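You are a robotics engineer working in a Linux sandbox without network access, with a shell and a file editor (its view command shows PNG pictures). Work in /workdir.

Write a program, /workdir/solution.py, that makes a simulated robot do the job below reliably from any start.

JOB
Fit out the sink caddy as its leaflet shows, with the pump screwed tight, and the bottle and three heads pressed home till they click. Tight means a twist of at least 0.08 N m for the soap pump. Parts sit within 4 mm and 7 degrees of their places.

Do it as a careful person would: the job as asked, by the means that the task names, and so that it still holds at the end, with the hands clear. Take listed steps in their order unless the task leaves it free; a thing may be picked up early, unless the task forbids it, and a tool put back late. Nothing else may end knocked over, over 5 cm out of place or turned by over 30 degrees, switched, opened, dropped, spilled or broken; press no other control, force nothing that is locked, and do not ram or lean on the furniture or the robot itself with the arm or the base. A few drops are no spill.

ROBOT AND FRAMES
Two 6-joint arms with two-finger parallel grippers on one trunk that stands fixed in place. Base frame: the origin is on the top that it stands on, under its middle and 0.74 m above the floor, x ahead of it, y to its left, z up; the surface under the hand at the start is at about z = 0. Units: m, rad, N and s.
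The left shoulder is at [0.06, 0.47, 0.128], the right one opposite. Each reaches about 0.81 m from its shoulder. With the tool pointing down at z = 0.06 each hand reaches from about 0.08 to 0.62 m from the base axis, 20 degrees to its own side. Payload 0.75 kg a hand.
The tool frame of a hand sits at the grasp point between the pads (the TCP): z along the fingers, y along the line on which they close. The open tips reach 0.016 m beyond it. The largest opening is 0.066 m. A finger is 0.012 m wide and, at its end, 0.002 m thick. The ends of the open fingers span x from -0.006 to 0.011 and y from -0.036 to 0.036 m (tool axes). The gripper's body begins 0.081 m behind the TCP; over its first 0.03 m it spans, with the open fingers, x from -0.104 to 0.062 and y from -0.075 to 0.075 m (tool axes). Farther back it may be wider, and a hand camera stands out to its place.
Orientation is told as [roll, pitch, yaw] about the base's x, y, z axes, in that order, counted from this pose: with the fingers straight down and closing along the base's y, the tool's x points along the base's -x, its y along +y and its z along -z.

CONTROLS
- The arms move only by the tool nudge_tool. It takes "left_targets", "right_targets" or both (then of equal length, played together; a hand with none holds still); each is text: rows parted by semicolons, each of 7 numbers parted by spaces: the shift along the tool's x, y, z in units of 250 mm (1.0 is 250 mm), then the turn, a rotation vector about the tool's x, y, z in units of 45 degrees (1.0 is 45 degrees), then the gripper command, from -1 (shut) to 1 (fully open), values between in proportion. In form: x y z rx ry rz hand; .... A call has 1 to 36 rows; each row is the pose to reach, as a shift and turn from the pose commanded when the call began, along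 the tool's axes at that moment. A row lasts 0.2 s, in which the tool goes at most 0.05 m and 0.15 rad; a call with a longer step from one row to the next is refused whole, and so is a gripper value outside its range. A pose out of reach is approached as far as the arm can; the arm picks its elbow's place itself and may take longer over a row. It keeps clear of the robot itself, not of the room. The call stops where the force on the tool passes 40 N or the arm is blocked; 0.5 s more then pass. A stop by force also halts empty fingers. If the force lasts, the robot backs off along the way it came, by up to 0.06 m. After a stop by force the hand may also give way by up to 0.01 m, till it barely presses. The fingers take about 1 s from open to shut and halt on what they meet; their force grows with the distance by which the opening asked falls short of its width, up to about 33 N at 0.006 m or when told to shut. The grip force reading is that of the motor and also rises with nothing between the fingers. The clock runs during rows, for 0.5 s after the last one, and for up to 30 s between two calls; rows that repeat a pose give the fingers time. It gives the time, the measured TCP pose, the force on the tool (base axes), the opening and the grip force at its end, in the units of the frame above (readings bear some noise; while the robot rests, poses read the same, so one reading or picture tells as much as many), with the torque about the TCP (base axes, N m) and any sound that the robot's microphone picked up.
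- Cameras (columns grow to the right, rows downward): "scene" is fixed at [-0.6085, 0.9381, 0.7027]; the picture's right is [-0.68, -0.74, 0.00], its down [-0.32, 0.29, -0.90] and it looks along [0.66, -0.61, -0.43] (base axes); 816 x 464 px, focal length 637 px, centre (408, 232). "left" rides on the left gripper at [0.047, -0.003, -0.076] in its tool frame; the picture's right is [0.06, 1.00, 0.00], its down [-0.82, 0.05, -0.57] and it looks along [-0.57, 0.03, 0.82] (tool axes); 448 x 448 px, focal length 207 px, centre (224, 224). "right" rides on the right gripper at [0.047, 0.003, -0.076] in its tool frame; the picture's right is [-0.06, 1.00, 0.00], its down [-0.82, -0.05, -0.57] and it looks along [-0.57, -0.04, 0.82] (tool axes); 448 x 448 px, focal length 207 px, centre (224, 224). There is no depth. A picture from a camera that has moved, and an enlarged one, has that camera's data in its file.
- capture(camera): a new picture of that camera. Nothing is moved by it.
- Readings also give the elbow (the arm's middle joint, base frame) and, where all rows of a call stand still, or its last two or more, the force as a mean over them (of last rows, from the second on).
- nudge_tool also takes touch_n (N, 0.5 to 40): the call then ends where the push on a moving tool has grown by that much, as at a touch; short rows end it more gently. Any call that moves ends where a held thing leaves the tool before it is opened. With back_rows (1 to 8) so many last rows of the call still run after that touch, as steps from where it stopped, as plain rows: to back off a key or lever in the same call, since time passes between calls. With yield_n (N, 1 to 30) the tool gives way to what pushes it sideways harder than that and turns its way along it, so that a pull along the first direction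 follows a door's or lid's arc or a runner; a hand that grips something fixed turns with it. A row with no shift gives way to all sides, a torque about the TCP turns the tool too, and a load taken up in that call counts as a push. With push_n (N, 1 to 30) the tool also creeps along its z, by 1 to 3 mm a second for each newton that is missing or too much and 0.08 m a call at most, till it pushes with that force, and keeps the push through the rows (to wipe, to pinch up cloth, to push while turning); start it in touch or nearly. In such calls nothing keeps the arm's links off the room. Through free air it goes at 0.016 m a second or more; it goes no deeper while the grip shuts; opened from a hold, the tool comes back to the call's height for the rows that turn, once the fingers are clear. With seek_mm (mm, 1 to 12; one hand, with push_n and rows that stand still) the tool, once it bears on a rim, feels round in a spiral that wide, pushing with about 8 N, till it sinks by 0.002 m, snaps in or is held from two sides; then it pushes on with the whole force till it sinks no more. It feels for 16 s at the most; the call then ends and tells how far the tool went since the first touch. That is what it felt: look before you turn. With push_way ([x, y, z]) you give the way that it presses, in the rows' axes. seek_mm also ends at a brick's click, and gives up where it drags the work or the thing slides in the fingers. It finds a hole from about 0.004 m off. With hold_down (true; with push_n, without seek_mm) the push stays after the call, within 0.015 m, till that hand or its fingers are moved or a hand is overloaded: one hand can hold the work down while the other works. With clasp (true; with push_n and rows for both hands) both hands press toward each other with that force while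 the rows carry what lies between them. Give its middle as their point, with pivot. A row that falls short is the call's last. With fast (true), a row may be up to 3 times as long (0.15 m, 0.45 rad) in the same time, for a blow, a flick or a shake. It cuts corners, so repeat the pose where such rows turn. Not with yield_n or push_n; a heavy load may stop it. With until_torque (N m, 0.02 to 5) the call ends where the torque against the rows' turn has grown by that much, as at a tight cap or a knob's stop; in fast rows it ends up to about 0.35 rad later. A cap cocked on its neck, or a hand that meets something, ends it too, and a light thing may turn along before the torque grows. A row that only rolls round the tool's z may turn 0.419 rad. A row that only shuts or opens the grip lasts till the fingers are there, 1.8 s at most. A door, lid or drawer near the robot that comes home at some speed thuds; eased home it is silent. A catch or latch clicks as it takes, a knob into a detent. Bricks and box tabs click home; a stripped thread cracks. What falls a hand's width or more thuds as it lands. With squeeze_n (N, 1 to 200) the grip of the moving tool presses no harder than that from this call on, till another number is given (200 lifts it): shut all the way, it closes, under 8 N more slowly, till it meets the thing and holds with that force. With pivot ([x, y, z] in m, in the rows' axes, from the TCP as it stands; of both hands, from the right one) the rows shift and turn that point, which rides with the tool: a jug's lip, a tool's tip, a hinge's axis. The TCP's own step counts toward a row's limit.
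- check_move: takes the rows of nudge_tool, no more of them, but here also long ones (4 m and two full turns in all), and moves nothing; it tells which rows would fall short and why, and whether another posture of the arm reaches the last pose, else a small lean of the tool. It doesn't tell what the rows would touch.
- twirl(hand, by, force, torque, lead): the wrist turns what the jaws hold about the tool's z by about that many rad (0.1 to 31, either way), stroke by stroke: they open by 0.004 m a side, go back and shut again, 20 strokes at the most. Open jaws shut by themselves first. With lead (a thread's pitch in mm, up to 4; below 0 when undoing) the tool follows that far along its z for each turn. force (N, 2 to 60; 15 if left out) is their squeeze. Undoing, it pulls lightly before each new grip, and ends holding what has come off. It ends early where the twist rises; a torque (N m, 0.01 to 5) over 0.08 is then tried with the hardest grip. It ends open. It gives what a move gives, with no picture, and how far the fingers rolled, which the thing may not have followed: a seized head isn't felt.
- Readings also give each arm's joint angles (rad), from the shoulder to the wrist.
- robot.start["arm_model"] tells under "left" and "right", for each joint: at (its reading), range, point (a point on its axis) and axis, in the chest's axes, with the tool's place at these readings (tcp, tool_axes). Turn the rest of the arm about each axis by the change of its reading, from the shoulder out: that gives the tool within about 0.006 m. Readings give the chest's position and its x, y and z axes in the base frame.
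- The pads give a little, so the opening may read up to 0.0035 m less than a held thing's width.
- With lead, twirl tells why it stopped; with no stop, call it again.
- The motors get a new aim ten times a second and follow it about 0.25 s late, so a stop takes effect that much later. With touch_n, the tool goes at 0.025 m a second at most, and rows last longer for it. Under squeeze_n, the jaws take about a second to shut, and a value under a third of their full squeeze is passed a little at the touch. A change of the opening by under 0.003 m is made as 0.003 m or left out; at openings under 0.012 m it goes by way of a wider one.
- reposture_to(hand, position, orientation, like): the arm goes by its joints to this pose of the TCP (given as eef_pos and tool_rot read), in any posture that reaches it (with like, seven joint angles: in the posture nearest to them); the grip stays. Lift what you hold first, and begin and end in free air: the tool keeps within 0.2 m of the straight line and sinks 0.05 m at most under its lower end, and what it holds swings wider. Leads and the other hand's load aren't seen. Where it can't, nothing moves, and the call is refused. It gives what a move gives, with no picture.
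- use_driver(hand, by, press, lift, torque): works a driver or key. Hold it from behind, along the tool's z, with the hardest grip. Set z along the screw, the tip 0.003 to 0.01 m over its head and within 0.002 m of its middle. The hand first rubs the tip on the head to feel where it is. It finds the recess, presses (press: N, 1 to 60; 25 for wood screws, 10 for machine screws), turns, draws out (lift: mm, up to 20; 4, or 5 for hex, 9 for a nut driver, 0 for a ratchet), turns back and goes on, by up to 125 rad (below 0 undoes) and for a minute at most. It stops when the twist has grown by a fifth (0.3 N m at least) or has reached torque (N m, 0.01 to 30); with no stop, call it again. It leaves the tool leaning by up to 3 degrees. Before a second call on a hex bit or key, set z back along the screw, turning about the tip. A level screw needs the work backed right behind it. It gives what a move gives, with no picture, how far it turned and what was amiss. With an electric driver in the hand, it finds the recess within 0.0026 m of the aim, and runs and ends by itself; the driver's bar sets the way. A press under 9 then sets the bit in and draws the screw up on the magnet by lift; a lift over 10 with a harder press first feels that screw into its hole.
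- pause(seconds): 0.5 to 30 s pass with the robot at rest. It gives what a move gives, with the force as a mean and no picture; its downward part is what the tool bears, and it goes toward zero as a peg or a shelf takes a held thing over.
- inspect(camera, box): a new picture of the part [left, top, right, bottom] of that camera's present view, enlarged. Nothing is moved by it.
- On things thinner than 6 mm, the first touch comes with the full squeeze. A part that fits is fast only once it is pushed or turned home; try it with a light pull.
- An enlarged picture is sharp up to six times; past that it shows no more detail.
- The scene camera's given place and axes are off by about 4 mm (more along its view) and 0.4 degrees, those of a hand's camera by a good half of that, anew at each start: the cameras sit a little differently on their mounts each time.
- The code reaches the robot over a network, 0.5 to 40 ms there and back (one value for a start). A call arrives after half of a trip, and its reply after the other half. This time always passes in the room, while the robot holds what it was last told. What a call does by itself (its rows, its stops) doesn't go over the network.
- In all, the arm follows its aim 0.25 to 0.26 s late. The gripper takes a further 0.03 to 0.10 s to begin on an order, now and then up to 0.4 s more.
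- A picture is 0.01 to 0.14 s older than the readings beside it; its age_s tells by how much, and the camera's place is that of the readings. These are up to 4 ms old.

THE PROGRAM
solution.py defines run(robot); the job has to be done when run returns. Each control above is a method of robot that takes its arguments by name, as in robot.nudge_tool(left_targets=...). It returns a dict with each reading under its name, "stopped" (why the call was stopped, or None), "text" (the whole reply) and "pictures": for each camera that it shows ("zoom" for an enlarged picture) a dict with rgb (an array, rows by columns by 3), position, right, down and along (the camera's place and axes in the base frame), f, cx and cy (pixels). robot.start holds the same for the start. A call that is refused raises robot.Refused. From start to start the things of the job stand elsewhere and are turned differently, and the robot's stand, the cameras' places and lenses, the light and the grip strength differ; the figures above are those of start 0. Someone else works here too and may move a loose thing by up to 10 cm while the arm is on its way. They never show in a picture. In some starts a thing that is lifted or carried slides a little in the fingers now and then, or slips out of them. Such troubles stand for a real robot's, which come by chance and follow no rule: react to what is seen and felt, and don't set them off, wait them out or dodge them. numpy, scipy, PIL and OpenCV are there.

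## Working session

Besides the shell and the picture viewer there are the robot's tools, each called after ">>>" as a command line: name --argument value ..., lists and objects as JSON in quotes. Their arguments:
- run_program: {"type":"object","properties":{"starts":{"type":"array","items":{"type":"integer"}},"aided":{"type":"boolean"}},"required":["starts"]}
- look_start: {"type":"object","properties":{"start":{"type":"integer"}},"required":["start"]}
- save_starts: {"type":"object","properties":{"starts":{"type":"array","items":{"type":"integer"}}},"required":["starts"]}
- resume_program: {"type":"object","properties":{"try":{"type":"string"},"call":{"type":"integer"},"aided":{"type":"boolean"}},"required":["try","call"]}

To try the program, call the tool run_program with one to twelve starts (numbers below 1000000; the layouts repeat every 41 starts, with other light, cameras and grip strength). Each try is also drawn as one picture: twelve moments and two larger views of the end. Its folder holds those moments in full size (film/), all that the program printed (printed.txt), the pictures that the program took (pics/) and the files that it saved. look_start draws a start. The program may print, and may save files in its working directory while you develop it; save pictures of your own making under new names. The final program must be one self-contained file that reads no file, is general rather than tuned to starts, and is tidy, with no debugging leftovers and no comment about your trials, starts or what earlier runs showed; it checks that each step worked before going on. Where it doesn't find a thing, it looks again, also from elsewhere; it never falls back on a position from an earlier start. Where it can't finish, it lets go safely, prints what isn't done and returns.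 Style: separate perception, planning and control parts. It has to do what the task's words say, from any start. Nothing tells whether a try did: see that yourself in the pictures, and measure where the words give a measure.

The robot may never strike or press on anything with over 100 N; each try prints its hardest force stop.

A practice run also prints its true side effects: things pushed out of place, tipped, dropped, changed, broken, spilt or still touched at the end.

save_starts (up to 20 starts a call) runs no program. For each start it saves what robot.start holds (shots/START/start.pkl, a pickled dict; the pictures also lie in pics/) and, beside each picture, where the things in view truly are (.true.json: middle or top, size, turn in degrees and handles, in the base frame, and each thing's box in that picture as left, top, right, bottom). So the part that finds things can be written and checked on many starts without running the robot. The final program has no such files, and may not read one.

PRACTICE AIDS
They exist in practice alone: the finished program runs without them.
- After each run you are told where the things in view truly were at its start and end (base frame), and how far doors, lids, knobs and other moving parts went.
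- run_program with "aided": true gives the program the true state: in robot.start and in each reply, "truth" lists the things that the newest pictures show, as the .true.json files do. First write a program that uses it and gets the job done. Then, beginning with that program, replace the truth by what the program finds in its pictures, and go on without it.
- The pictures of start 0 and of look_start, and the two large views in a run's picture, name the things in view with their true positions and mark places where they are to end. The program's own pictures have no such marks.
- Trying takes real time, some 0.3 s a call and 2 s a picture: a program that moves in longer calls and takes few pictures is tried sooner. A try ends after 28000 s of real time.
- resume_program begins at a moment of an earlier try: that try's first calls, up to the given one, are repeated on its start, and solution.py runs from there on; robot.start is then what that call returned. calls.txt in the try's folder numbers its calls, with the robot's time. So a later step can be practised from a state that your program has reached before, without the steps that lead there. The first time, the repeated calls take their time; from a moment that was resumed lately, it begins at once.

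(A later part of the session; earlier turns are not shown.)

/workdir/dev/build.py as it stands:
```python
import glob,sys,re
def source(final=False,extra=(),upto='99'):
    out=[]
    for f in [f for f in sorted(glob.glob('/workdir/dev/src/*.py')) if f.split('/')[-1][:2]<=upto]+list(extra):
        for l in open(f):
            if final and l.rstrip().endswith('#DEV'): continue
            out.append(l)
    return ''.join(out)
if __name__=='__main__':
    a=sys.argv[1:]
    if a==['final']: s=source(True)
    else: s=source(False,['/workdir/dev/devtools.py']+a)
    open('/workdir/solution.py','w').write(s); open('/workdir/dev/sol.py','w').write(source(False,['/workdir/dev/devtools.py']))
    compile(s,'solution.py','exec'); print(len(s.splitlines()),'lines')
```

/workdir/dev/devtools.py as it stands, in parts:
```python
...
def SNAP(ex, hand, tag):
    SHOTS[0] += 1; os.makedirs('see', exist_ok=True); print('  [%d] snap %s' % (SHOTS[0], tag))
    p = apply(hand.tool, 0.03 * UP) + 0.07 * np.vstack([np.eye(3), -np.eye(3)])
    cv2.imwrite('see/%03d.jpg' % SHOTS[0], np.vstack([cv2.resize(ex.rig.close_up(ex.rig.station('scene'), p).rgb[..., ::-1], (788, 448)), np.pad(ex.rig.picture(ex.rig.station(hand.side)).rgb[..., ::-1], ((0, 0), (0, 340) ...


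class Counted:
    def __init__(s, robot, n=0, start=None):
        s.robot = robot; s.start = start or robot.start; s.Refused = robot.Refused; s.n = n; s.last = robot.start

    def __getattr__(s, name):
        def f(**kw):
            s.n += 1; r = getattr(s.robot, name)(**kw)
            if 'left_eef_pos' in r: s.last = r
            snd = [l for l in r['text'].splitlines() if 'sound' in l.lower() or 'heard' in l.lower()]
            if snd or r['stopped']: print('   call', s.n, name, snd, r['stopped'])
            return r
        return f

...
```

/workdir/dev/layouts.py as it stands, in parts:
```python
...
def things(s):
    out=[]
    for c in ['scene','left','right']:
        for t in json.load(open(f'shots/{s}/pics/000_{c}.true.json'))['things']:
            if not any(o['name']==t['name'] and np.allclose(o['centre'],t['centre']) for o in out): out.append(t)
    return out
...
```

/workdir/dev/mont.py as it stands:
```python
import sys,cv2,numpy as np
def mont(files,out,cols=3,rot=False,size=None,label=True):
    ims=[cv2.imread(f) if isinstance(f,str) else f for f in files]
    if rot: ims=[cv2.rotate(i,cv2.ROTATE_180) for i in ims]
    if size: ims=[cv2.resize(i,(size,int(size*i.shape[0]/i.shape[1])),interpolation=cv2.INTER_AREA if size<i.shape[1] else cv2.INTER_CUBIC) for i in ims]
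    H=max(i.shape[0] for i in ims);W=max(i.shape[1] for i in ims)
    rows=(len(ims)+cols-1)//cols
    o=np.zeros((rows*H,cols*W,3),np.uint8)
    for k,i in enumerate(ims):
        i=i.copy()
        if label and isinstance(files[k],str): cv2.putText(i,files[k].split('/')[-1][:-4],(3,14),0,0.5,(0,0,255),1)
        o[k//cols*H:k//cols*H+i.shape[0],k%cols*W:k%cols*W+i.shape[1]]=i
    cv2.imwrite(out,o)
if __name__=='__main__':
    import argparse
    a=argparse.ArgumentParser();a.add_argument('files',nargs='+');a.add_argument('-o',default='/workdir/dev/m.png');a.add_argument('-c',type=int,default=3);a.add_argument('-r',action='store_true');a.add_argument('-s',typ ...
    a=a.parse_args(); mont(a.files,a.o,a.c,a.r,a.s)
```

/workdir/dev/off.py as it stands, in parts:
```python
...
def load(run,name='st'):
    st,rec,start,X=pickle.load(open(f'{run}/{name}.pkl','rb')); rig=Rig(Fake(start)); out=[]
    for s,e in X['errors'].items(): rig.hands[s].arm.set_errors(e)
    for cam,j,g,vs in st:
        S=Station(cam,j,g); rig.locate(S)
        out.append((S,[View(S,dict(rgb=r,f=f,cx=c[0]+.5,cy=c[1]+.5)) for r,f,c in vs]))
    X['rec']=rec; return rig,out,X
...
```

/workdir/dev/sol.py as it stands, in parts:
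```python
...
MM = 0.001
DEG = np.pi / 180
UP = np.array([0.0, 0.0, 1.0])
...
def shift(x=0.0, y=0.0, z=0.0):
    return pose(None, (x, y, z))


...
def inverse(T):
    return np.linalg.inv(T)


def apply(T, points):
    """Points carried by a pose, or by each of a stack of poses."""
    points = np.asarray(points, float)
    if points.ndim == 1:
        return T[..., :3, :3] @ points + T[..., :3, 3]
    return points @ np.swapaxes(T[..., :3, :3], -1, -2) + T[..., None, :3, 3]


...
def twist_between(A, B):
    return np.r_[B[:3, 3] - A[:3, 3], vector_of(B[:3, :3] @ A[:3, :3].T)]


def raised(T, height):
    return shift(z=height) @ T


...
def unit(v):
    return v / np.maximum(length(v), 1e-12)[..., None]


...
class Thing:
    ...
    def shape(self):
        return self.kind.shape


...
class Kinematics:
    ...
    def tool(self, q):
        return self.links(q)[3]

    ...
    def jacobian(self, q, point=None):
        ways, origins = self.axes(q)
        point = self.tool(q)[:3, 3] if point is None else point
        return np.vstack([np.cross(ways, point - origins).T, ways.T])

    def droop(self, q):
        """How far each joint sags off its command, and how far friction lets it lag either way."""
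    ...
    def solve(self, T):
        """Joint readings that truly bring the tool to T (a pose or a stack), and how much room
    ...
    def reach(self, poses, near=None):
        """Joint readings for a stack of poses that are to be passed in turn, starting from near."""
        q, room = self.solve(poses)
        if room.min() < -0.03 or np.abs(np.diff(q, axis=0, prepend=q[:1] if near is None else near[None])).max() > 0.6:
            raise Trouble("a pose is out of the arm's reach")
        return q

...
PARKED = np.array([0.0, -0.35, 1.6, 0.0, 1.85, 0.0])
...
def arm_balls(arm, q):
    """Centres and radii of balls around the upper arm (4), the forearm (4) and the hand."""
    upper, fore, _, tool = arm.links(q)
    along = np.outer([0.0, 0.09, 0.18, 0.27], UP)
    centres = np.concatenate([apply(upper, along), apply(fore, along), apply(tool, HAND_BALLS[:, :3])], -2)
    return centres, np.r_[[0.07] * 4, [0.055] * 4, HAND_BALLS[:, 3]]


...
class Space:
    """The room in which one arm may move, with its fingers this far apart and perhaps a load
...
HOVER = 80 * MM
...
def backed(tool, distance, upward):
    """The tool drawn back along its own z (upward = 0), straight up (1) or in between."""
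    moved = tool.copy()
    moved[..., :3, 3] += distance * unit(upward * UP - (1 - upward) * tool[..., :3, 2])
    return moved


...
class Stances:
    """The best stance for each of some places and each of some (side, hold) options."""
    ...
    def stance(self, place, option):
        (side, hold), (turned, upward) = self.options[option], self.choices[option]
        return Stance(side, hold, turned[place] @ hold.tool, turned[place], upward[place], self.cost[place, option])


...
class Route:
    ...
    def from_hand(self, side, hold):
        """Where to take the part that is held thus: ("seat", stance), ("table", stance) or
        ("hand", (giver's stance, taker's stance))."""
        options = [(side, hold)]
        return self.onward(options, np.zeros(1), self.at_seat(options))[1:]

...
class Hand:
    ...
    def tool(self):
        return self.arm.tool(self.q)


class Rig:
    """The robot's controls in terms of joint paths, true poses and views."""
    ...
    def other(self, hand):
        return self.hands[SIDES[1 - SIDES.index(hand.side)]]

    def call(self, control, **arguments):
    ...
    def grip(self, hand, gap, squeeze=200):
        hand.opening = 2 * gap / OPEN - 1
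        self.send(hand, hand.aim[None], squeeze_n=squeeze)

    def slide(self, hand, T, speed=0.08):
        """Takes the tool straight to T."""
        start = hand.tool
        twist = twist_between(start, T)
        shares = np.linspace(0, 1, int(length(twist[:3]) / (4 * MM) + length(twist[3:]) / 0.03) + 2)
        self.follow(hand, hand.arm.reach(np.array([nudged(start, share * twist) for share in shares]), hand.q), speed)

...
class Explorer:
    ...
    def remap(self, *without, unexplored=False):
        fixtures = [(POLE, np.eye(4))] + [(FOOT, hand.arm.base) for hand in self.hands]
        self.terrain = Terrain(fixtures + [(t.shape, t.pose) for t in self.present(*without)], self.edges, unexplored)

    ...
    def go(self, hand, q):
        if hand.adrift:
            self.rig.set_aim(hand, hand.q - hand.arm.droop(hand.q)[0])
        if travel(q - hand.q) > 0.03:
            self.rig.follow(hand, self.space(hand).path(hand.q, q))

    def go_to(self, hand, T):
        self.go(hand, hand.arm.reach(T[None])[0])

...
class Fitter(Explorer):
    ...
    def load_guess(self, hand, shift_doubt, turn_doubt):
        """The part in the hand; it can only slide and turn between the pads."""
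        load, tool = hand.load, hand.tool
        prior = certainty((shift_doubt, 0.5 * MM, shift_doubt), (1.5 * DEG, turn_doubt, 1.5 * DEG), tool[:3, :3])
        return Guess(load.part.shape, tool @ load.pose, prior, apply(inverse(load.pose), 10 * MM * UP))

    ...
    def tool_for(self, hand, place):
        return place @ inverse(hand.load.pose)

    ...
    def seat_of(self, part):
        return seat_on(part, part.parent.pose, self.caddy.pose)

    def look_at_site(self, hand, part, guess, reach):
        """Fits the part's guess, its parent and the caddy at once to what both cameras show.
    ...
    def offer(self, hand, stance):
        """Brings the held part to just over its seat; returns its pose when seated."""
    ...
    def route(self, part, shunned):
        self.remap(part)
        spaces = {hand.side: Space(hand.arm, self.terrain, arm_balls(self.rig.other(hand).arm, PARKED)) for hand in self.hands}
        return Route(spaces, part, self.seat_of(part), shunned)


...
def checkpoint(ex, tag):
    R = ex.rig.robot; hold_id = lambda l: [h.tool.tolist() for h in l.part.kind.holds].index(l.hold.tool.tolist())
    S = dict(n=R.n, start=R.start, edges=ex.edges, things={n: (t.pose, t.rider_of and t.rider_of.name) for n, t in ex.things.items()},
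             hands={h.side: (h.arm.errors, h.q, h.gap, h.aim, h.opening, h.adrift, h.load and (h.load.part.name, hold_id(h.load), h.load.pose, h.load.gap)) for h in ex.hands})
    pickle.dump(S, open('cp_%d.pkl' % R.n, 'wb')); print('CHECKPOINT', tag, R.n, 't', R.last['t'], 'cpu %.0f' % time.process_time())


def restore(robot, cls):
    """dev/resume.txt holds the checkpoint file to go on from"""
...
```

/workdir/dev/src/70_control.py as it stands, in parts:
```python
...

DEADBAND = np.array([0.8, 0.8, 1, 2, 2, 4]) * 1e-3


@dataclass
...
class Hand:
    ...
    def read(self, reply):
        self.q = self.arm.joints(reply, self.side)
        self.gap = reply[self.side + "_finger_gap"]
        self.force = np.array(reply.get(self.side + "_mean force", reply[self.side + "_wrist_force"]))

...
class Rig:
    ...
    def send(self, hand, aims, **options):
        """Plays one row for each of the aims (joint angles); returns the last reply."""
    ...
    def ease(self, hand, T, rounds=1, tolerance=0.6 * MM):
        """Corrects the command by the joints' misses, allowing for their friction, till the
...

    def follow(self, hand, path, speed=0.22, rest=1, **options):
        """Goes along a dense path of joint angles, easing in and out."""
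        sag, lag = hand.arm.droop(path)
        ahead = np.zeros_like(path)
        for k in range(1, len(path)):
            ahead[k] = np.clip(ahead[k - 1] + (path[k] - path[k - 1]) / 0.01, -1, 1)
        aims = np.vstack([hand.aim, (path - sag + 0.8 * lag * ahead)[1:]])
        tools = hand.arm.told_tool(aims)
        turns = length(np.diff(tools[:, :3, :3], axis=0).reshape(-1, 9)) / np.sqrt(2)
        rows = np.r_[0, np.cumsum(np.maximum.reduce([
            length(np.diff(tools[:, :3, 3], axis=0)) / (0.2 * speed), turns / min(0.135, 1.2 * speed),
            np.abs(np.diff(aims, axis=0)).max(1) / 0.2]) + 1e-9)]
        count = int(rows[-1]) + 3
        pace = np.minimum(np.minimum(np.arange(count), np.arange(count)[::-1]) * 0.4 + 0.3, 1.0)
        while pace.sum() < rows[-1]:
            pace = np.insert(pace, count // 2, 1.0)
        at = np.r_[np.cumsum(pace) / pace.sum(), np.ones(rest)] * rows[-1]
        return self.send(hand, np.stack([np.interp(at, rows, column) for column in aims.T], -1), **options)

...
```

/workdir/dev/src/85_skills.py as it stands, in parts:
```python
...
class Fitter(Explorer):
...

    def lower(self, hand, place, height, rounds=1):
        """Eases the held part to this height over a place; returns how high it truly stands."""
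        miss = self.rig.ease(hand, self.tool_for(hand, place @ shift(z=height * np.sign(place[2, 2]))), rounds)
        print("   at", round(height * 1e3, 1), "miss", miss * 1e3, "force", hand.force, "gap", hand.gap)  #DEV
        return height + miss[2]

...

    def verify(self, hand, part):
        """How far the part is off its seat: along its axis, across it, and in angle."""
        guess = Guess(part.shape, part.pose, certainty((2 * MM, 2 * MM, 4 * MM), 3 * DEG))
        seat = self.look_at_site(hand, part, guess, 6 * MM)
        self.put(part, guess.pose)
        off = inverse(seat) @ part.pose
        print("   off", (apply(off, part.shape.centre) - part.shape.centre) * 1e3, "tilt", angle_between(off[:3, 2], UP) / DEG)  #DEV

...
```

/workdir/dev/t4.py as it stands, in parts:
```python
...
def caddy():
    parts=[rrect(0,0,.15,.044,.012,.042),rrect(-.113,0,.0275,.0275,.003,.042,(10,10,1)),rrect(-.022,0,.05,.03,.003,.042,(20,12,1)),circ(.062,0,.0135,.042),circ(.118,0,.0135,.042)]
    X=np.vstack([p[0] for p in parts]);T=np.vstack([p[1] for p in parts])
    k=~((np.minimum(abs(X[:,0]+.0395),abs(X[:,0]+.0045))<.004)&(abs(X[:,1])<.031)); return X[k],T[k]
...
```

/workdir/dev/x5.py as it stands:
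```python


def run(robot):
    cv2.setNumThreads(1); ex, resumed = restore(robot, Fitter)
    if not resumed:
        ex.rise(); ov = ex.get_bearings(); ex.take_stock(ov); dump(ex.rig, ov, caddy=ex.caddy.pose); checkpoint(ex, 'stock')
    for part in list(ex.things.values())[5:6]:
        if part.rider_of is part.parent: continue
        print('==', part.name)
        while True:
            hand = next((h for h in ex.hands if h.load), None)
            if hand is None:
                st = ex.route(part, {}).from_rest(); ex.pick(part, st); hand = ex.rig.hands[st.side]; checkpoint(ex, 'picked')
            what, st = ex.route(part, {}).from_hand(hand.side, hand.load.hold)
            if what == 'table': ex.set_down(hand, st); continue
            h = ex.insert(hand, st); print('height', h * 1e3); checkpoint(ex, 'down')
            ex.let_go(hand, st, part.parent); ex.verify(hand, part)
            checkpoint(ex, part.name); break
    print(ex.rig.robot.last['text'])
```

```bash
cd /workdir; python3 - <<'E'
import re
p='dev/src/70_control.py'; s=open(p).read()
s=s.replace('''DEADBAND = np.array([0.8, 0.8, 1, 2, 2, 4]) * 1e-3
''','''DEADBAND = np.array([0.8, 0.8, 1, 2, 2, 4]) * 1e-3
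STIFFNESS = np.array([90, 520, 480, 45, 100, 28])
''')
s=s.replace('''    def follow(self, hand, path,''','''    def bear(self, hand, T, point, forces):
        """Aims the tool at T and, one row each, bears on the point with the forces (N)."""
        q = hand.arm.reach(T[None], hand.q)[0]
        sag, lag = hand.arm.droop(q)
        J = hand.arm.jacobian(q, point)
        sinking = np.clip(np.linalg.solve(J, [0, 0, -1, 0, 0, 0]), -1, 1)
        return self.send(hand, q - sag + 0.6 * lag * sinking + np.array(forces) @ J[:3] / STIFFNESS)

    def follow(self, hand, path,''')
open(p,'w').write(s)
E
cat > dev/x6.py <<'E'


def run(robot):
    cv2.setNumThreads(1); ex, resumed = restore(robot, Fitter); rig = ex.rig; rng = np.random.default_rng(0)
    h = next(h for h in ex.hands if h.load); part = h.load.part
    what, st = ex.route(part, {}).from_hand(h.side, h.load.hold)
    place = ex.offer(h, st); checkpoint(ex, 'offered')
    def rel(): return (h.tool @ h.load.pose)[:3, 3] - place[:3, 3]
    for k in range(8):
        off = np.r_[unit(rng.normal(size=2)) * (k % 4) * 0.8 * MM, 0]; P = shift(*off) @ place
        print('TRIAL', k, off * 1e3)
        rig.ease(h, ex.tool_for(h, raised(P, part.entry + 8 * MM)), 1); rig.ease(h, ex.tool_for(h, raised(P, part.entry + 4 * MM)), 5, 0.5 * MM)
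        print('  over', rel() * 1e3, h.force); f0 = h.force
        for z in (0, -3):
            rig.ease(h, ex.tool_for(h, raised(P, part.entry + z * MM)), 1); print('  pos', z, rel() * 1e3, h.force)
        for n in range(6):
            z = rel()[2]
            if z < part.entry - 12 * MM: break
            a = np.arange(12) * 2 * np.pi / 6
            F = np.vstack([np.c_[1.5 * np.cos(a), 1.5 * np.sin(a), np.full(12, -3.0)], [0, 0, -3], [0, 0, -3]])
            rig.bear(h, ex.tool_for(h, raised(P, z - 1.5 * MM)), apply(P, z * UP), F)
            print('  bear', rel() * 1e3, h.force)
        for z in (-8, 0, 15): rig.ease(h, ex.tool_for(h, raised(place, max(rel()[2], part.entry + z * MM))), 1)
        g = ex.load_guess(h, 1.5 * MM, 3 * DEG); v = inverse(ex.seat_of(part)) @ place
        place = ex.look_at_site(h, part, g, 5 * MM) @ v; h.load.pose = inverse(h.tool) @ g.pose
E
echo runs/018_start0/cp_187.pkl > dev/resume.txt; python3 dev/build.py dev/x6.py
```

```text
2078 lines
```

>>> resume_program --try "018_start0" --call 187

```text
start 0: the program ran to its end; ended at 483 s after 159 calls; force stops 0; side effects: caddy bottle is still touched; picture: runs/024_start0/film.png
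truly, at the start (base frame, m): sink caddy middle [0.373, 0.043, 0.021], turned -85.0 degrees; caddy divider middle [0.391, 0.422, 0.032], turned -98.0 degrees; caddy divider middle [0.385, 0.378, 0.032], turned -98.0 degrees; washing-up pad middle [0.208, 0.243, 0.013], turned -88.0 degrees; washing-up pad middle [0.08, 0.143, 0.013], turned -88.0 degrees; washing-up pad middle [0.239, 0.026, 0.013], turned 166.0 degrees; dish brush handle middle [0.36, -0.154, 0.054], turned -66.0 degrees; cup brush handle middle [0.287, -0.175, 0.064], turned -64.0 degrees; dish soap bottle middle [0.212, 0.497, 0.027], turned 81.0 degrees; soap pump middle [0.276, 0.289, 0.017], turned -80.0 degrees; pump head middle [0.106, 0.269, 0.011], turned 79.0 degrees; dish brush head middle [0.368, -0.226, 0.022], turned -173.0 degrees; cup brush head middle [0.237, -0.346, 0.02], turned -19.0 degrees; caddy leaflet middle [0.559, 0.087, 0.133], turned -88.0 degrees; packing block middle [0.385, 0.378, 0.034], turned -98.0 degrees
truly, at the end (base frame, m): sink caddy middle [0.373, 0.043, 0.021], turned -85.0 degrees; caddy divider middle [0.373, 0.047, 0.038], turned -85.0 degrees; caddy divider middle [0.37, 0.082, 0.038], turned -85.0 degrees; washing-up pad middle [0.208, 0.243, 0.013], turned -88.0 degrees; washing-up pad middle [0.08, 0.143, 0.013], turned -88.0 degrees; washing-up pad middle [0.239, 0.026, 0.013], turned 166.0 degrees; dish brush handle middle [0.36, -0.154, 0.054], turned -66.0 degrees; cup brush handle middle [0.287, -0.175, 0.064], turned -64.0 degrees; dish soap bottle middle [0.364, 0.156, 0.103], turned -176.0 degrees; soap pump middle [0.276, 0.289, 0.017], turned -80.0 degrees; pump head middle [0.106, 0.269, 0.011], turned 79.0 degrees; dish brush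 head middle [0.368, -0.226, 0.022], turned -173.0 degrees; cup brush head middle [0.237, -0.346, 0.02], turned -19.0 degrees; caddy leaflet middle [0.559, 0.087, 0.133], turned -88.0 degrees; packing block middle [0.385, 0.379, 0.034], turned -98.0 degrees
3.75  0.43 34.79] [-1.4 -0.2 -0.5]
  pos -3 [ 3.97  0.24 32.79] [-1.4  1.   6.2]
  bear [ 0.35 -1.1  31.  ] [-1.2 -0.7  0.9]
  bear [ 0.18  0.39 27.75] [-0.8  0.8 -0.6]
  bear [ 0.58  0.82 23.9 ] [-0.7  0.4 -0.4]
  bear [ 0.57  0.66 20.  ] [-0.5  0.2 -0.5]
  bear [ 0.1   0.22 16.39] [-0.9  2.  -0.5]
  [9] caddy sup 0.99 seen 1776 moved [ 0.1  0.1 -0.2] mm [-0.   0.3 -0. ] deg
  [10] bottle sup 0.96 seen 1386 moved [-0.1 -0.   0. ] mm [-0.   0.  -0.1] deg
TRIAL 4 [-0. -0.  0.]
  over [-0.3   0.44 35.3 ] [ 0.1 -2.3 -1.4]
  pos 0 [ 1.2  -0.13 33.81] [-0.1 -0.8  0.5]
  pos -3 [ 1.13  0.39 31.02] [-0.7  1.6  3. ]
  bear [-0.46 -0.39 27.43] [ 0.6 -0.9  0.9]
  bear [-0.79  0.73 23.06] [-0.4  1.  -0.8]
  bear [-1.07  0.69 20.09] [ 1.  -2.   1.1]
  bear [-0.66  0.72 16.64] [-0.6  0.1  0.9]
  [11] caddy sup 0.98 seen 1735 moved [ 0.   0.1 -0.3] mm [-0.   0.3  0. ] deg
  [12] bottle sup 0.95 seen 1372 moved [-0.   0.1  0. ] mm [ 0.  -0.2  0.2] deg
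TRIAL 5 [-0.8   0.05  0.  ]
  over [-0.61 -0.8  35.59] [ 2.1 -2.1 -1.5]
  pos 0 [-0.79 -0.79 35.38] [ 0.7 -0.5  0. ]
  pos -3 [-1.23 -0.56 31.5 ] [-5.1  4.7  7.7]
  bear [-1.32  0.64 30.11] [ 0.6 -0.1  3. ]
  bear [-0.75  0.79 27.79] [0.  0.5 0.1]
  bear [-0.69  0.61 25.12] [ 1.4 -0.5  0.6]
  bear [-0.61 -0.08 21.81] [ 0.2 -0.4  0.3]
  bear [-0.83  0.22 18.96] [ 1.  -0.3  0.5]
  [13] caddy sup 0.99 seen 1742 moved [-0.1  0.  -0.3] mm [-0.   0.3 -0. ] deg
  [14] bottle sup 0.96 seen 1373 moved [ 0. -0. -0.] mm [ 0.  -0.1 -0. ] deg
TRIAL 6 [-1.59 -0.15  0.  ]
  over [ 0.36 -1.23 37.17] [ 0.4 -0.4 -2. ]
  pos 0 [-0.03 -1.41 35.96] [0. 0. 1.]
  pos -3 [-0.61 -0.32 29.98] [0.4 1.3 3.3]
  bear [-0.9   0.71 27.36] [0.  0.  1.4]
  bear [-0.81  0.6  24.69] [-0.1  1.   0. ]
  bear [-1.08  0.67 21.97] [0.8 0.1 1.6]
  bear [-1.16  0.62 19.09] [ 0.5  1.1 -1. ]
  [15] caddy sup 0.99 seen 1742 moved [ 0.  -0.  -0.4] mm [-0.   0.3  0. ] deg
  [16] bottle sup 0.95 seen 1372 moved [ 0. -0. -0.] mm [-0.  -0.2 -0. ] deg
TRIAL 7 [-2.07 -1.22  0.  ]
  over [-2.11 -1.25 35.88] [ 2.3 -3.3 -1.3]
  pos 0 [-2.01 -2.37 35.21] [-0.5  1.2 -0.1]
  pos -3 [-2.03 -2.25 33.31] [-6.4  4.8 14. ]
  bear [-1.4  -0.67 30.88] [ 0.6 -0.9  0.5]
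  bear [-0.8   0.67 27.56] [0.2 1.2 0.1]
  bear [-0.7  -0.17 24.53] [ 1.  -0.3  0.3]
  bear [-1.05  0.81 21.77] [ 0.6  2.  -0.1]
  bear [-1.08 -0.54 19.73] [1.1 0.6 0.5]
  [17] caddy sup 0.99 seen 1769 moved [ 0.   0.2 -0.1] mm [-0.   0.3  0. ] deg
  [18] bottle sup 0.96 seen 1384 moved [-0.  0.  0.] mm [ 0.  -0.4 -0. ] deg
```

```bash
cd /workdir
python3 - <<'E'
p='dev/src/85_skills.py'; s=open(p).read()
a=s.index('    def lower(self'); b=s.index('    def verify(self')
s=s[:a]+'''    def height_over(self, hand, place):
        """How far the held part stands above a place."""
        return (hand.tool @ hand.load.pose)[2, 3] - place[2, 3]

    def bear_on(self, hand, place, lead, forces):
        """Bears on the lower end of the held part, aimed at the place from lead below where it is."""
        there = raised(place, self.height_over(hand, place) - lead)
        reply = self.rig.bear(hand, self.tool_for(hand, there), apply(there, hand.load.part.shape.points).min(0) * UP
                              + apply(there, hand.load.part.shape.centre * UP) * (1 - UP), forces)
        print("   bear", round(-forces[-1][2], 1), ((hand.tool @ hand.load.pose)[:3, 3] - place[:3, 3]) * 1e3, hand.force, hand.gap)  #DEV
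        return reply

    def sink(self, hand, place):
        """Lets the held part down with a light, circling push till it stops; returns its height."""
        angles = np.arange(12) * 60 * DEG
        circling = np.vstack([np.c_[0.5 * np.cos(angles), 0.5 * np.sin(angles), -np.ones(12)], -UP, -UP])
        height, stalls = self.height_over(hand, place), 0
        while stalls < 3 and height > -6 * MM:
            self.bear_on(hand, place, 2 * MM, circling * (3 + 1.5 * stalls))
            stalls = stalls + 1 if self.height_over(hand, place) > height - 0.8 * MM else 0
            height = self.height_over(hand, place)
        return height

    def insert(self, hand, stance):
        part = hand.load.part
        place = self.offer(hand, stance)
        for height, rounds in ((8 * MM, 1), (4 * MM, 5), (0, 1), (-3 * MM, 1)):
            self.rig.ease(hand, self.tool_for(hand, raised(place, part.entry + height)), rounds)
            print("   at", round(height * 1e3, 1), ((hand.tool @ hand.load.pose)[:3, 3] - place[:3, 3]) * 1e3, hand.force)  #DEV
        self.sink(hand, place)
        if part.fastening == "click":
            for force in (10, 14, 18, 22, 26, 30):
                self.bear_on(hand, place, 0, -force * np.array([UP] * 4))
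        self.bear_on(hand, place, 0, -1 * np.array([UP] * 3))
        SNAP(self, hand, "down")  #DEV
        return self.height_over(hand, place)

'''+s[b:]
open(p,'w').write(s)
p='dev/devtools.py'; s=open(p).read()
s=s.replace('''            if snd or r['stopped']: print('   call', s.n, name, snd, r['stopped'])
''','''            new = {k: v for k, v in r.items() if k not in s.keys and k != 'truth'}; s.keys |= set(r)
            if snd or r['stopped'] or new: print('   call', s.n, name, snd, r['stopped'], new)
''').replace("s.n = n; s.last = robot.start","s.n = n; s.last = robot.start; s.keys = set(s.start) | {'text', 'stopped', 'left_mean force', 'right_mean force'}")
open(p,'w').write(s)
p='dev/x5.py'; s=open(p).read()
s=s.replace("[5:6]","[5:7]")
open(p,'w').write(s)
E
python3 dev/build.py dev/x5.py
```

```text
2090 lines
```

>>> resume_program --try "018_start0" --call 187

```text
start 0: the program ran to its end; ended at 443 s after 101 calls; force stops 0; side effects: none; picture: runs/025_start0/film.png
truly, at the start (base frame, m): sink caddy middle [0.373, 0.043, 0.021], turned -85.0 degrees; caddy divider middle [0.391, 0.422, 0.032], turned -98.0 degrees; caddy divider middle [0.385, 0.378, 0.032], turned -98.0 degrees; washing-up pad middle [0.208, 0.243, 0.013], turned -88.0 degrees; washing-up pad middle [0.08, 0.143, 0.013], turned -88.0 degrees; washing-up pad middle [0.239, 0.026, 0.013], turned 166.0 degrees; dish brush handle middle [0.36, -0.154, 0.054], turned -66.0 degrees; cup brush handle middle [0.287, -0.175, 0.064], turned -64.0 degrees; dish soap bottle middle [0.212, 0.497, 0.027], turned 81.0 degrees; soap pump middle [0.276, 0.289, 0.017], turned -80.0 degrees; pump head middle [0.106, 0.269, 0.011], turned 79.0 degrees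; dish brush head middle [0.368, -0.226, 0.022], turned -173.0 degrees; cup brush head middle [0.237, -0.346, 0.02], turned -19.0 degrees; caddy leaflet middle [0.559, 0.087, 0.133], turned -88.0 degrees; packing block middle [0.385, 0.378, 0.034], turned -98.0 degrees
truly, at the end (base frame, m): sink caddy middle [0.373, 0.043, 0.021], turned -85.0 degrees; caddy divider middle [0.373, 0.047, 0.038], turned -85.0 degrees; caddy divider middle [0.37, 0.082, 0.038], turned -85.0 degrees; washing-up pad middle [0.208, 0.243, 0.013], turned -88.0 degrees; washing-up pad middle [0.08, 0.143, 0.013], turned -88.0 degrees; washing-up pad middle [0.239, 0.026, 0.013], turned 166.0 degrees; dish brush handle middle [0.36, -0.154, 0.054], turned -66.0 degrees; cup brush handle middle [0.287, -0.175, 0.064], turned -64.0 degrees; dish soap bottle middle [0.364, 0.155, 0.058], turned -175.0 degrees; soap pump middle [0.364, 0.155, 0.089], turned 169.0 degrees; pump head middle [0.106, 0.269, 0.011], turned 79.0 degrees; dish brush head middle [0.368, -0.226, 0.022], turned -173.0 degrees; cup brush head middle [0.237, -0.346, 0.02], turned -19.0 degrees; caddy leaflet middle [0.559, 0.087, 0.133], turned -88.0 degrees; packing block middle [0.385, 0.379, 0.034], turned -98.0 degrees
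.06 40.76] [-0.5  0.  -0.9] 0.0328
   bear 3.0 [-0.55 -1.31 36.81] [0.3 0.3 1.1] 0.0328
   bear 3.0 [-1.99 -1.45 32.39] [-0.4 -1.1  0.5] 0.0328
   bear 3.0 [-0.86 -1.8  28.57] [0.9 1.  0.6] 0.0328
   bear 3.0 [-1.99 -0.98 23.96] [-0.1  0.5  0. ] 0.0328
   bear 3.0 [-0.86 -1.11 20.  ] [ 0.  -0.2  0.2] 0.0328
   bear 3.0 [-1.45 -2.01 16.39] [-0.5 -1.3  0.3] 0.0328
   bear 3.0 [-0.57 -0.36 12.96] [ 0.5 -0.1  0.7] 0.0328
   bear 3.0 [-1.38 -0.59  9.17] [ 1.2  0.6 -0.6] 0.0328
   bear 3.0 [-0.76 -0.24  6.3 ] [ 1.5 -1.3  0.6] 0.0328
   call 275 nudge_tool ['heard: pop'] None {}
   bear 3.0 [ 0.3  -0.72  5.11] [-0.4 -0.6  5.1] 0.0328
   bear 3.0 [ 0.87 -0.93  5.13] [-0.4  0.   7.1] 0.0328
   bear 4.5 [ 0.96 -0.88  5.11] [-0.3 -0.4  5.6] 0.0328
   bear 6.0 [ 0.46 -0.79  5.11] [-2.3  2.1  8.5] 0.0328
   bear 1.0 [ 0.38 -0.79  5.12] [ 0.41 -0.23  1.94] 0.0328
  [13] snap down
height 5.1160481080897435
CHECKPOINT down 281 t 438.5 cpu 3
   call 282 nudge_tool ['heard: snap'] None {}
   call 285 inspect [] None {'3.80 times; it has an f, cx and cy of its own': ''}
   call 286 inspect [] None {'1.53 times; it has an f, cx and cy of its own': ''}
   call 287 inspect [] None {'4.23 times; it has an f, cx and cy of its own': ''}
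   call 288 inspect [] None {'2.06 times; it has an f, cx and cy of its own': ''}
  [14] caddy sup 0.97 seen 1766 moved [-0.2  0.3  0.1] mm [-0.  -0.1  0. ] deg
  [15] bottle sup 1.00 seen 580 moved [ 0.2 -0.9  0.2] mm [-0.8  0.1 -0.3] deg
  [16] pump sup 0.93 seen 918 moved [-0.2  0.3  0.7] mm [0.3 0.1 3.7] deg
   off [ 0.08 -0.24  5.54] tilt 1.055522689048477
CHECKPOINT pump 288 t 443.2 cpu 4
t: 443.2
left_eef_pos: [0.3099, 0.1743, 0.1658]
left_tool_rot: [-0.011, 0.707, 3.004]
left_wrist_force: [0.0, -0.8, -1.0]
left_mean force: [-0.03, -0.25, -1.55]
left_wrist_torque: [0.03, -0.04, -0.04]
left_finger_gap: 0.0658
left_finger_force: 0.1
left_joint angles: [1.162, -0.105, 0.0, 2.068, -0.771, 0.934, -1.716]
left_elbow: [0.0709, 0.4441, 0.4332]
right_eef_pos: [0.4017, -0.0206, 0.1891]
right_tool_rot: [1.161, -0.44, 0.274]
right_wrist_force: [-1.2, -0.2, 0.5]
right_mean force: [-0.29, -0.21, 0.33]
right_wrist_torque: [-0.01, -0.01, 0.0]
right_finger_gap: 0.066
right_finger_force: 0.0
right_joint angles: [0.634, 0.394, 0.0, 1.59, 1.4, 0.942, -0.73]
right_elbow: [0.1971, -0.369, 0.382]
left joints allow a turn about the tool's z of: [1.222, -4.712]
chest position: [0.0002, -0.0002, 0.1279]
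chest axes: [[1.0, 0.0, 0.0], [0.0, 1.0, 0.0], [0.0, 0.0, 1.0]]
```

```bash
cd /workdir; head -75 runs/025_start0/printed.txt | cut -c1-170
```

```text
== bottle
   route bottle seat 0.49
   call 188 nudge_tool [] None {"left joints allow a turn about the tool's z of": [4.712, -1.396]}
   call 189 nudge_tool [] None {"right joints allow a turn about the tool's z of": [5.061, -0.873]}
   call 190 inspect [] None {'1.32 times; it has an f, cx and cy of its own': ''}
   call 191 inspect [] None {'1.14 times; it has an f, cx and cy of its own': ''}
   call 192 inspect [] None {'2.85 times; it has an f, cx and cy of its own': ''}
   call 193 inspect [] None {'1.61 times; it has an f, cx and cy of its own': ''}
  [1] caddy sup 0.98 seen 1755 moved [ 0.3  0.2 -0.1] mm [-0.   0.3  0.2] deg
  [2] bottle sup 0.96 seen 1393 moved [ 0.   0.2 -0.1] mm [0.1 0.1 0.7] deg
   at 8.0 [ 0.78  0.38 40.64] [-0.6  0.1 -0.3]
   at 4.0 [-0.05 -0.34 36.16] [ 0.8 -2.7 -0.4]
   at 0.0 [-0.25 -0.17 32.72] [-0.4  0.  -0.1]
   at -3.0 [-0.38  0.42 28.02] [-0.5  2.2  0. ]
   bear 3.0 [-0.54  0.61 24.79] [-0.4  0.1 -0.1] 0.0532
   bear 3.0 [-0.37 -0.13 21.73] [-0.6 -0.4 -0.1] 0.0532
   bear 3.0 [-0.4   0.23 18.78] [ 1.3 -1.5  0.1] 0.0532
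   bear 3.0 [-0.26  0.48 15.57] [ 1.3 -1.8  0.8] 0.0532
   bear 3.0 [-0.74  0.21 12.56] [ 0.6  0.  -0.1] 0.0532
   bear 3.0 [-0.58  0.12  9.04] [ 1.4 -2.   0.2] 0.0532
   bear 3.0 [-0.77  0.37  6.06] [0.4 0.7 0.7] 0.0532
   bear 3.0 [-0.7   0.15  3.02] [0.6 0.6 0.1] 0.0532
   bear 3.0 [ 0.06 -0.49  1.49] [ 0.9 -0.3  4.1] 0.0532
   bear 3.0 [ 0.17 -0.59  1.49] [-1.3 -0.1  6.7] 0.0532
   bear 4.5 [ 0.2  -0.57  1.37] [-1.9  0.7  7.7] 0.0532
   bear 6.0 [ 0.28 -0.59  1.38] [-1.1 -0.4  6.8] 0.0532
   bear 10.0 [ 0.28 -0.59  1.37] [-0.16  0.88  7.88] 0.0532
   bear 14.0 [ 0.16 -0.41  1.4 ] [ 0.18  0.59 10.85] 0.0532
   bear 18.0 [-0.41  0.09  1.37] [ 1.01  0.09 13.59] 0.0532
   bear 22.0 [-0.42  0.23  1.3 ] [ 1.05 -0.64 15.1 ] 0.0532
   bear 26.0 [-0.31  0.07  1.09] [ 1.45 -0.61 17.23] 0.0532
   call 219 nudge_tool ['heard: snap'] None {'heard': 'snap'}
   bear 30.0 [-0.38 -0.64  0.04] [ 4.24 -4.82 16.99] 0.0532
   bear 1.0 [-0.31 -0.95 -0.02] [-0.45  2.47  0.66] 0.0532
  [3] snap down
   call 221 inspect [] None {'5.95 times; it has an f, cx and cy of its own': ''}
   call 222 capture [] None {'taken': ''}
height -0.015593824942252907
CHECKPOINT down 222 t 324.2 cpu 1
   call 226 inspect [] None {'2.09 times; it has an f, cx and cy of its own': ''}
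   call 227 inspect [] None {'1.41 times; it has an f, cx and cy of its own': ''}
   call 228 inspect [] None {'3.50 times; it has an f, cx and cy of its own': ''}
  [4] caddy sup 0.96 seen 2338 moved [-0.8 -0.2 -0.1] mm [-0.   0.2 -0.3] deg
  [5] bottle sup 0.96 seen 1359 moved [0.  0.2 0.2] mm [ 0.8 -0.4 -0.1] deg
   off [0.   0.4  0.14] tilt 0.11526436267068033
CHECKPOINT bottle 229 t 328.3 cpu 1
== pump
   route pump seat 1.47
   call 232 inspect [] None {'5.60 times; it has an f, cx and cy of its own': ''}
  [6] pump sup 0.97 seen 314 moved [ 0.4 -0.7  0. ] mm [-0.  -0.  -0.2] deg
   call 234 inspect [] None {'4.92 times; it has an f, cx and cy of its own': ''}
  [7] pump sup 0.92 seen 264 moved [ 0.3 -0.8  0. ] mm [0.  0.  0.2] deg
   pick miss [-0.5  -1.93 -0.11] after [-0.58 -1.14 -0.07] gap 0.0328
   call 242 inspect [] None {'4.11 times; it has an f, cx and cy of its own': ''}
  [8] pump in the hand sup 0.86 seen 226 moved [-0.1  0.6  0.5] mm [ 0.1 -0.1 -0.4] deg
   call 244 inspect [] None {'4.07 times; it has an f, cx and cy of its own': ''}
  [9] pump in the hand sup 0.86 seen 226 moved [-0.1  0.2  0.1] mm [-0.1 -0.2 -0.1] deg
CHECKPOINT picked 244 t 352.6 cpu 3
   route pump seat 1.18
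   call 247 inspect [] None {'2.80 times; it has an f, cx and cy of its own': ''}
   call 248 inspect [] None {'1.57 times; it has an f, cx and cy of its own': ''}
   call 249 inspect [] None {'2.67 times; it has an f, cx and cy of its own': ''}
   call 250 inspect [] None {'2.07 times; it has an f, cx and cy of its own': ''}
  [10] caddy sup 0.99 seen 1179 moved [0.6 0.  0. ] mm [-0.1  0.1  0.2] deg
  [11] bottle sup 0.98 seen 740 moved [-0.5 -0.2  0. ] mm [-0.5  0.3 -0.4] deg
  [12] pump sup 0.87 seen 698 moved [-0.3 -0.1  0.8] mm [-0.2 -0.1 -0. ] deg
   at 8.0 [ 0.38 -0.78 83.94] [0. 1. 1.]
   at 4.0 [-0.59 -0.18 80.13] [-1.8  2.1 -1.6]
   at 0.0 [ 0.57 -1.54 75.95] [ 1.  -0.4  1.3]
   at -3.0 [ 0.1  -0.83 71.64] [0.3 0.3 1.4]
   bear 3.0 [-2.58  0.06 66.37] [-1.3  0.8 -0.3] 0.0328
   bear 3.0 [-2.05  0.64 62.26] [0.6 0.3 0.1] 0.0328
   bear 3.0 [-1.85 -0.94 58.14] [ 0.2 -1.8  0.7] 0.0328
   bear 3.0 [-2.42 -1.23 53.25] [0.  0.  1.4] 0.0328
   bear 3.0 [-1.11 -0.85 49.63] [-0.4  0.4 -0.9] 0.0328
```

View /workdir/runs/025_start0/see/013.jpg

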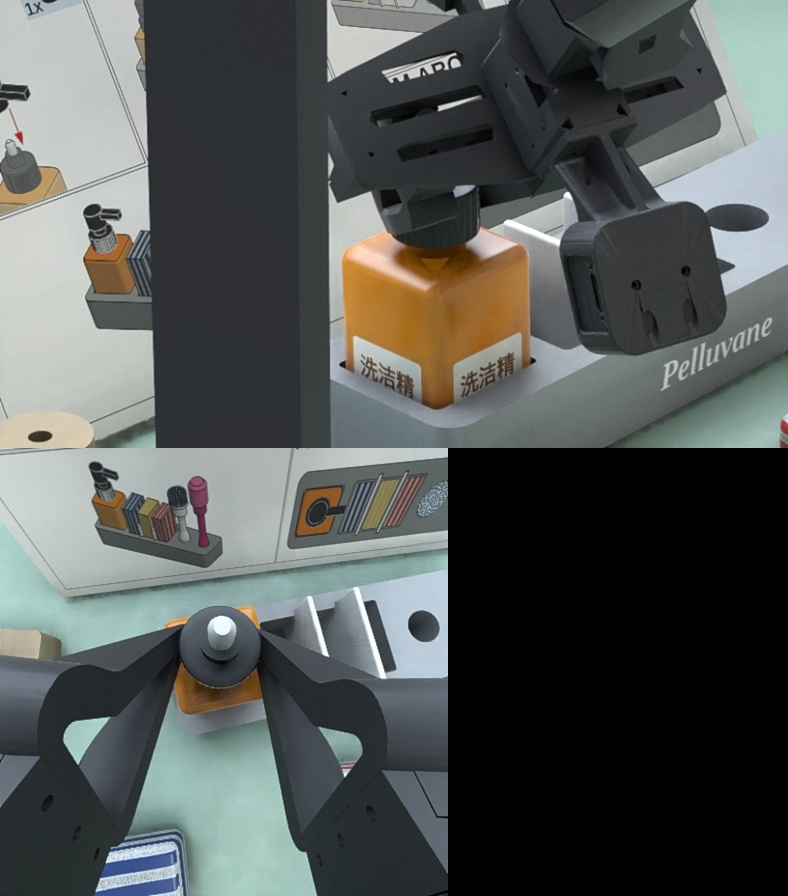

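```bash
cd /workdir; python3 - <<'E'
p='dev/devtools.py'; s=open(p).read()
s=s.replace('''            snd = [l for l in r['text'].splitlines() if 'sound' in l.lower() or 'heard' in l.lower()]
            new = {k: v for k, v in r.items() if k not in s.keys and k != 'truth'}; s.keys |= set(r)
            if snd or r['stopped'] or new: print('   call', s.n, name, snd, r['stopped'], new)
''','''            new = {k: v for k, v in r.items() if k not in s.keys and not any(w in k for w in ('truth', 'times;', 'allow a turn', 'taken'))}
            if r['stopped'] or new: print('   call', s.n, name, r['stopped'], new)
''')
open(p,'w').write(s)
E
cat > dev/x6.py <<'E'


def run(robot):
    cv2.setNumThreads(1); ex, resumed = restore(robot, Fitter); rig = ex.rig
    part = ex.things['pump']; h = ex.hands[0]; hold = next(k for k in part.kind.holds if k.tool[2, 2] < -0.99)
    ex.remap(part)
    spaces = {x.side: Space(x.arm, ex.terrain, arm_balls(rig.other(x).arm, PARKED)) for x in ex.hands}
    S = Stances(spaces, [('left', hold)], [part.pose], part.kind.symmetries, 0.03, 0.8); st = S.stance(0, 0); print(st.cost)
    ex.remap(); ex.go(rig.other(h), PARKED)
    ex.go_to(h, backed(st.tool, HOVER, 0)); rig.slide(h, backed(st.tool, 0.03, 0)); rig.grip(h, hold.gap)
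    for d, n in ((0.018, 2), (0.004, 1), (0, 3)): print(rig.ease(h, backed(st.tool, d, 0), n) * 1e3)
    SNAP(ex, h, 'before'); checkpoint(ex, 'before twirl'); T0 = h.tool
    for k in range(5):
        r = rig.call('twirl', hand='left', by=4.0, force=20, torque=0.15, lead=3); print(r['text'][:1200] if k in (0, 4) else r['text'][:200]); print(twist_between(T0, h.tool) * 1e3, h.q, h.gap)
        SNAP(ex, h, 'after')
E
echo runs/025_start0/cp_288.pkl > dev/resume.txt; python3 dev/build.py dev/x6.py
```

```text
2085 lines
```

>>> resume_program --try "025_start0" --call 288

```text
start 0: the program ran to its end; ended at 566 s after 27 calls; force stops 0; side effects: none; picture: runs/026_start0/film.png
truly, at the start (base frame, m): sink caddy middle [0.373, 0.043, 0.021], turned -85.0 degrees; caddy divider middle [0.391, 0.422, 0.032], turned -98.0 degrees; caddy divider middle [0.385, 0.378, 0.032], turned -98.0 degrees; washing-up pad middle [0.208, 0.243, 0.013], turned -88.0 degrees; washing-up pad middle [0.08, 0.143, 0.013], turned -88.0 degrees; washing-up pad middle [0.239, 0.026, 0.013], turned 166.0 degrees; dish brush handle middle [0.36, -0.154, 0.054], turned -66.0 degrees; cup brush handle middle [0.287, -0.175, 0.064], turned -64.0 degrees; dish soap bottle middle [0.212, 0.497, 0.027], turned 81.0 degrees; soap pump middle [0.276, 0.289, 0.017], turned -80.0 degrees; pump head middle [0.106, 0.269, 0.011], turned 79.0 degrees; dish brush head middle [0.368, -0.226, 0.022], turned -173.0 degrees; cup brush head middle [0.237, -0.346, 0.02], turned -19.0 degrees; caddy leaflet middle [0.559, 0.087, 0.133], turned -88.0 degrees; packing block middle [0.385, 0.378, 0.034], turned -98.0 degrees
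truly, at the end (base frame, m): sink caddy middle [0.372, 0.043, 0.021], turned -85.0 degrees; caddy divider middle [0.372, 0.048, 0.038], turned -84.0 degrees; caddy divider middle [0.369, 0.083, 0.038], turned -84.0 degrees; washing-up pad middle [0.208, 0.243, 0.013], turned -88.0 degrees; washing-up pad middle [0.08, 0.143, 0.013], turned -88.0 degrees; washing-up pad middle [0.239, 0.026, 0.013], turned 166.0 degrees; dish brush handle middle [0.36, -0.154, 0.054], turned -66.0 degrees; cup brush handle middle [0.287, -0.175, 0.064], turned -64.0 degrees; dish soap bottle middle [0.362, 0.155, 0.058], turned -175.0 degrees; soap pump middle [0.362, 0.155, 0.083], turned 116.0 degrees; pump head middle [0.106, 0.269, 0.011], turned 79.0 degrees; dish brush head middle [0.368, -0.226, 0.022], turned -173.0 degrees; cup brush head middle [0.237, -0.346, 0.02], turned -19.0 degrees; caddy leaflet middle [0.559, 0.087, 0.133], turned -88.0 degrees; packing block middle [0.385, 0.379, 0.034], turned -98.0 degrees
0.0, 1.0]]
fingers rolled: 3.997
strokes: 3
[  -0.62    0.83   -5.71  -17.92  -15.78 -832.7 ] [0.79 0.31 1.54 0.03 1.31 0.39] 0.0508
  [2] snap after
   call 304 twirl None {'fingers rolled': 3.997, 'strokes': 3}
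t: 506.9
left_eef_pos: [0.3631, 0.158, 0.1084]
left_tool_rot: [-0.033, -0.01, -1.224]
left_wrist_force: [-2.0, 2.9, 0.3]
left_mean force: [-2.06, 2.0, -0.71]
left_wrist_torque: [-0.1, -0.03, 0.0]
left
[   -0.78    -0.75    -9.07   -32.73   -34.65 -1671.22] [ 0.78  0.31  1.55  0.04  1.28 -0.45] 0.066
  [3] snap after
   call 307 twirl the twist at the wrist rose to the torque asked for {'fingers rolled': 1.658, 'strokes': 3}
t: 524.1
left_eef_pos: [0.3612, 0.1584, 0.1083]
left_tool_rot: [0.012, -0.032, 3.096]
left_wrist_force: [-0.1, -0.1, -0.7]
left_mean force: [0.13, -0.47, -0.31]
left_wrist_torque: [-0.05, -0.02, 0.01]
[  -2.7    -0.34   -9.22   18.8    27.7  2648.53] [ 0.79  0.31  1.55  0.03  1.29 -2.41] 0.0502
  [4] snap after
   call 310 twirl the twist at the wrist rose to the torque asked for {'fingers rolled': 1.187, 'strokes': 2}
t: 549.5
left_eef_pos: [0.3617, 0.1583, 0.1084]
left_tool_rot: [-0.024, 0.026, -0.372]
left_wrist_force: [-0.8, 1.3, -0.5]
left_mean force: [-0.82, 0.73, -0.61]
left_wrist_torque: [-0.07, 0.01, 0.04]

[  -2.19   -0.43   -9.11  -26.62  -14.87 -818.72] [0.79 0.31 1.55 0.03 1.29 0.41] 0.0493
  [5] snap after
   call 313 twirl the twist at the wrist rose to the torque asked for {'fingers rolled': 1.815, 'strokes': 3}
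t: 566.1
left_eef_pos: [0.3625, 0.159, 0.1084]
left_tool_rot: [-0.014, -0.034, -2.342]
left_wrist_force: [0.2, 0.0, -1.0]
left_mean force: [0.03, -0.09, -0.12]
left_wrist_torque: [-0.02, -0.05, 0.05]
left_finger_gap: 0.0502
left_finger_force: 0.1
left_joint angles: [0.784, 0.314, 0.0, 1.552, 0.033, 1.292, -1.569]
left_elbow: [0.1659, 0.365, 0.3949]
right_eef_pos: [0.3039, -0.4722, 0.3241]
right_tool_rot: [-0.002, -0.045, -0.005]
right_wrist_force: [0.1, -0.4, -0.4]
right_mean force: [-0.1, 0.03, 0.03]
right_wrist_torque: [-0.01, 0.03, 0.03]
right_finger_gap: 0.066
right_finger_force: 0.0
right_joint angles: [-0.009, -0.36, 0.0, 1.613, -0.002, 1.843, -0.003]
right_elbow: [0.0098, -0.47, 0.43]
chest position: [0.0002, -0.0002, 0.1279]
chest axes: [[1.0, 0.0, 0.0], [0.0, 1.0, 0.0], [0.0, 0.0, 1.0]]
fingers rolled: 1.815
strokes: 3
stopped: the twist at the wrist rose to the torque asked for
[   -1.38     0.28    -9.13   -32.84   -37.49 -2789.18] [ 0.78  0.31  1.55  0.04  1.29 -1.57] 0.0502
  [6] snap after
```

```bash
cd /workdir; ls runs/026_start0; head -40 runs/026_start0/printed.txt | cut -c1-200; tail -12 runs/026_start0/calls.txt | cut -c1-250; rm -f dev/m.png; python3 dev/mont.py runs/026_start0/see/001.jpg runs/026_start0/see/004.jpg -c 2 -s 600
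```

```text
calls.txt
cp_300.pkl
film
film.png
pics
printed.txt
see
solution.py
0.017286525769037726
[-0.05 -0.12 -1.27]
[ 0.4  -0.59  3.  ]
[-0.84 -0.48 -0.58]
  [1] snap before
CHECKPOINT before twirl 300 t 463.5 cpu 1
   call 301 twirl None {'fingers rolled': 3.997, 'strokes': 3}
t: 482.6
left_eef_pos: [0.3632, 0.1596, 0.1118]
left_tool_rot: [-0.016, 0.025, -0.386]
left_wrist_force: [1.0, 0.1, -1.2]
left_mean force: [0.55, -0.93, -1.24]
left_wrist_torque: [-0.07, -0.04, -0.01]
left_finger_gap: 0.0508
left_finger_force: 0.1
left_joint angles: [0.785, 0.314, 0.0, 1.539, 0.024, 1.306, 0.394]
left_elbow: [0.1649, 0.3639, 0.3949]
right_eef_pos: [0.3046, -0.4718, 0.3232]
right_tool_rot: [0.0, -0.044, -0.003]
right_wrist_force: [0.8, -0.5, -0.2]
right_mean force: [0.55, 0.05, 0.15]
right_wrist_torque: [0.01, -0.03, 0.01]
right_finger_gap: 0.066
right_finger_force: 0.1
right_joint angles: [-0.007, -0.358, 0.0, 1.613, 0.0, 1.843, -0.003]
right_elbow: [0.011, -0.47, 0.4299]
chest position: [0.0002, -0.0002, 0.1279]
chest axes: [[1.0, 0.0, 0.0], [0.0, 1.0, 0.0], [0.0, 0.0, 1.0]]
fingers rolled: 3.997
strokes: 3
[  -0.62    0.83   -5.71  -17.92  -15.78 -832.7 ] [0.79 0.31 1.54 0.03 1.31 0.39] 0.0508
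  [2] snap after
   call 304 twirl None {'fingers rolled': 3.997, 'strokes': 3}
t: 506.9
left_eef_pos: [0.3631, 0.158, 0.1084]
left_tool_rot: [-0.033, -0.01, -1.224]
left_wrist_force: [-2.0, 2.9, 0.3]
left_mean force: [-2.06, 2.0, -0.71]
left_wrist_torque: [-0.1, -0.03, 0.0]
left
304 506.9 s twirl
305 506.9 s inspect
306 507.0 s capture
307 524.1 s twirl
308 524.1 s inspect
309 524.2 s capture
310 549.5 s twirl
311 549.6 s inspect
312 549.6 s capture
313 566.1 s twirl
314 566.1 s inspect
315 566.2 s capture
```

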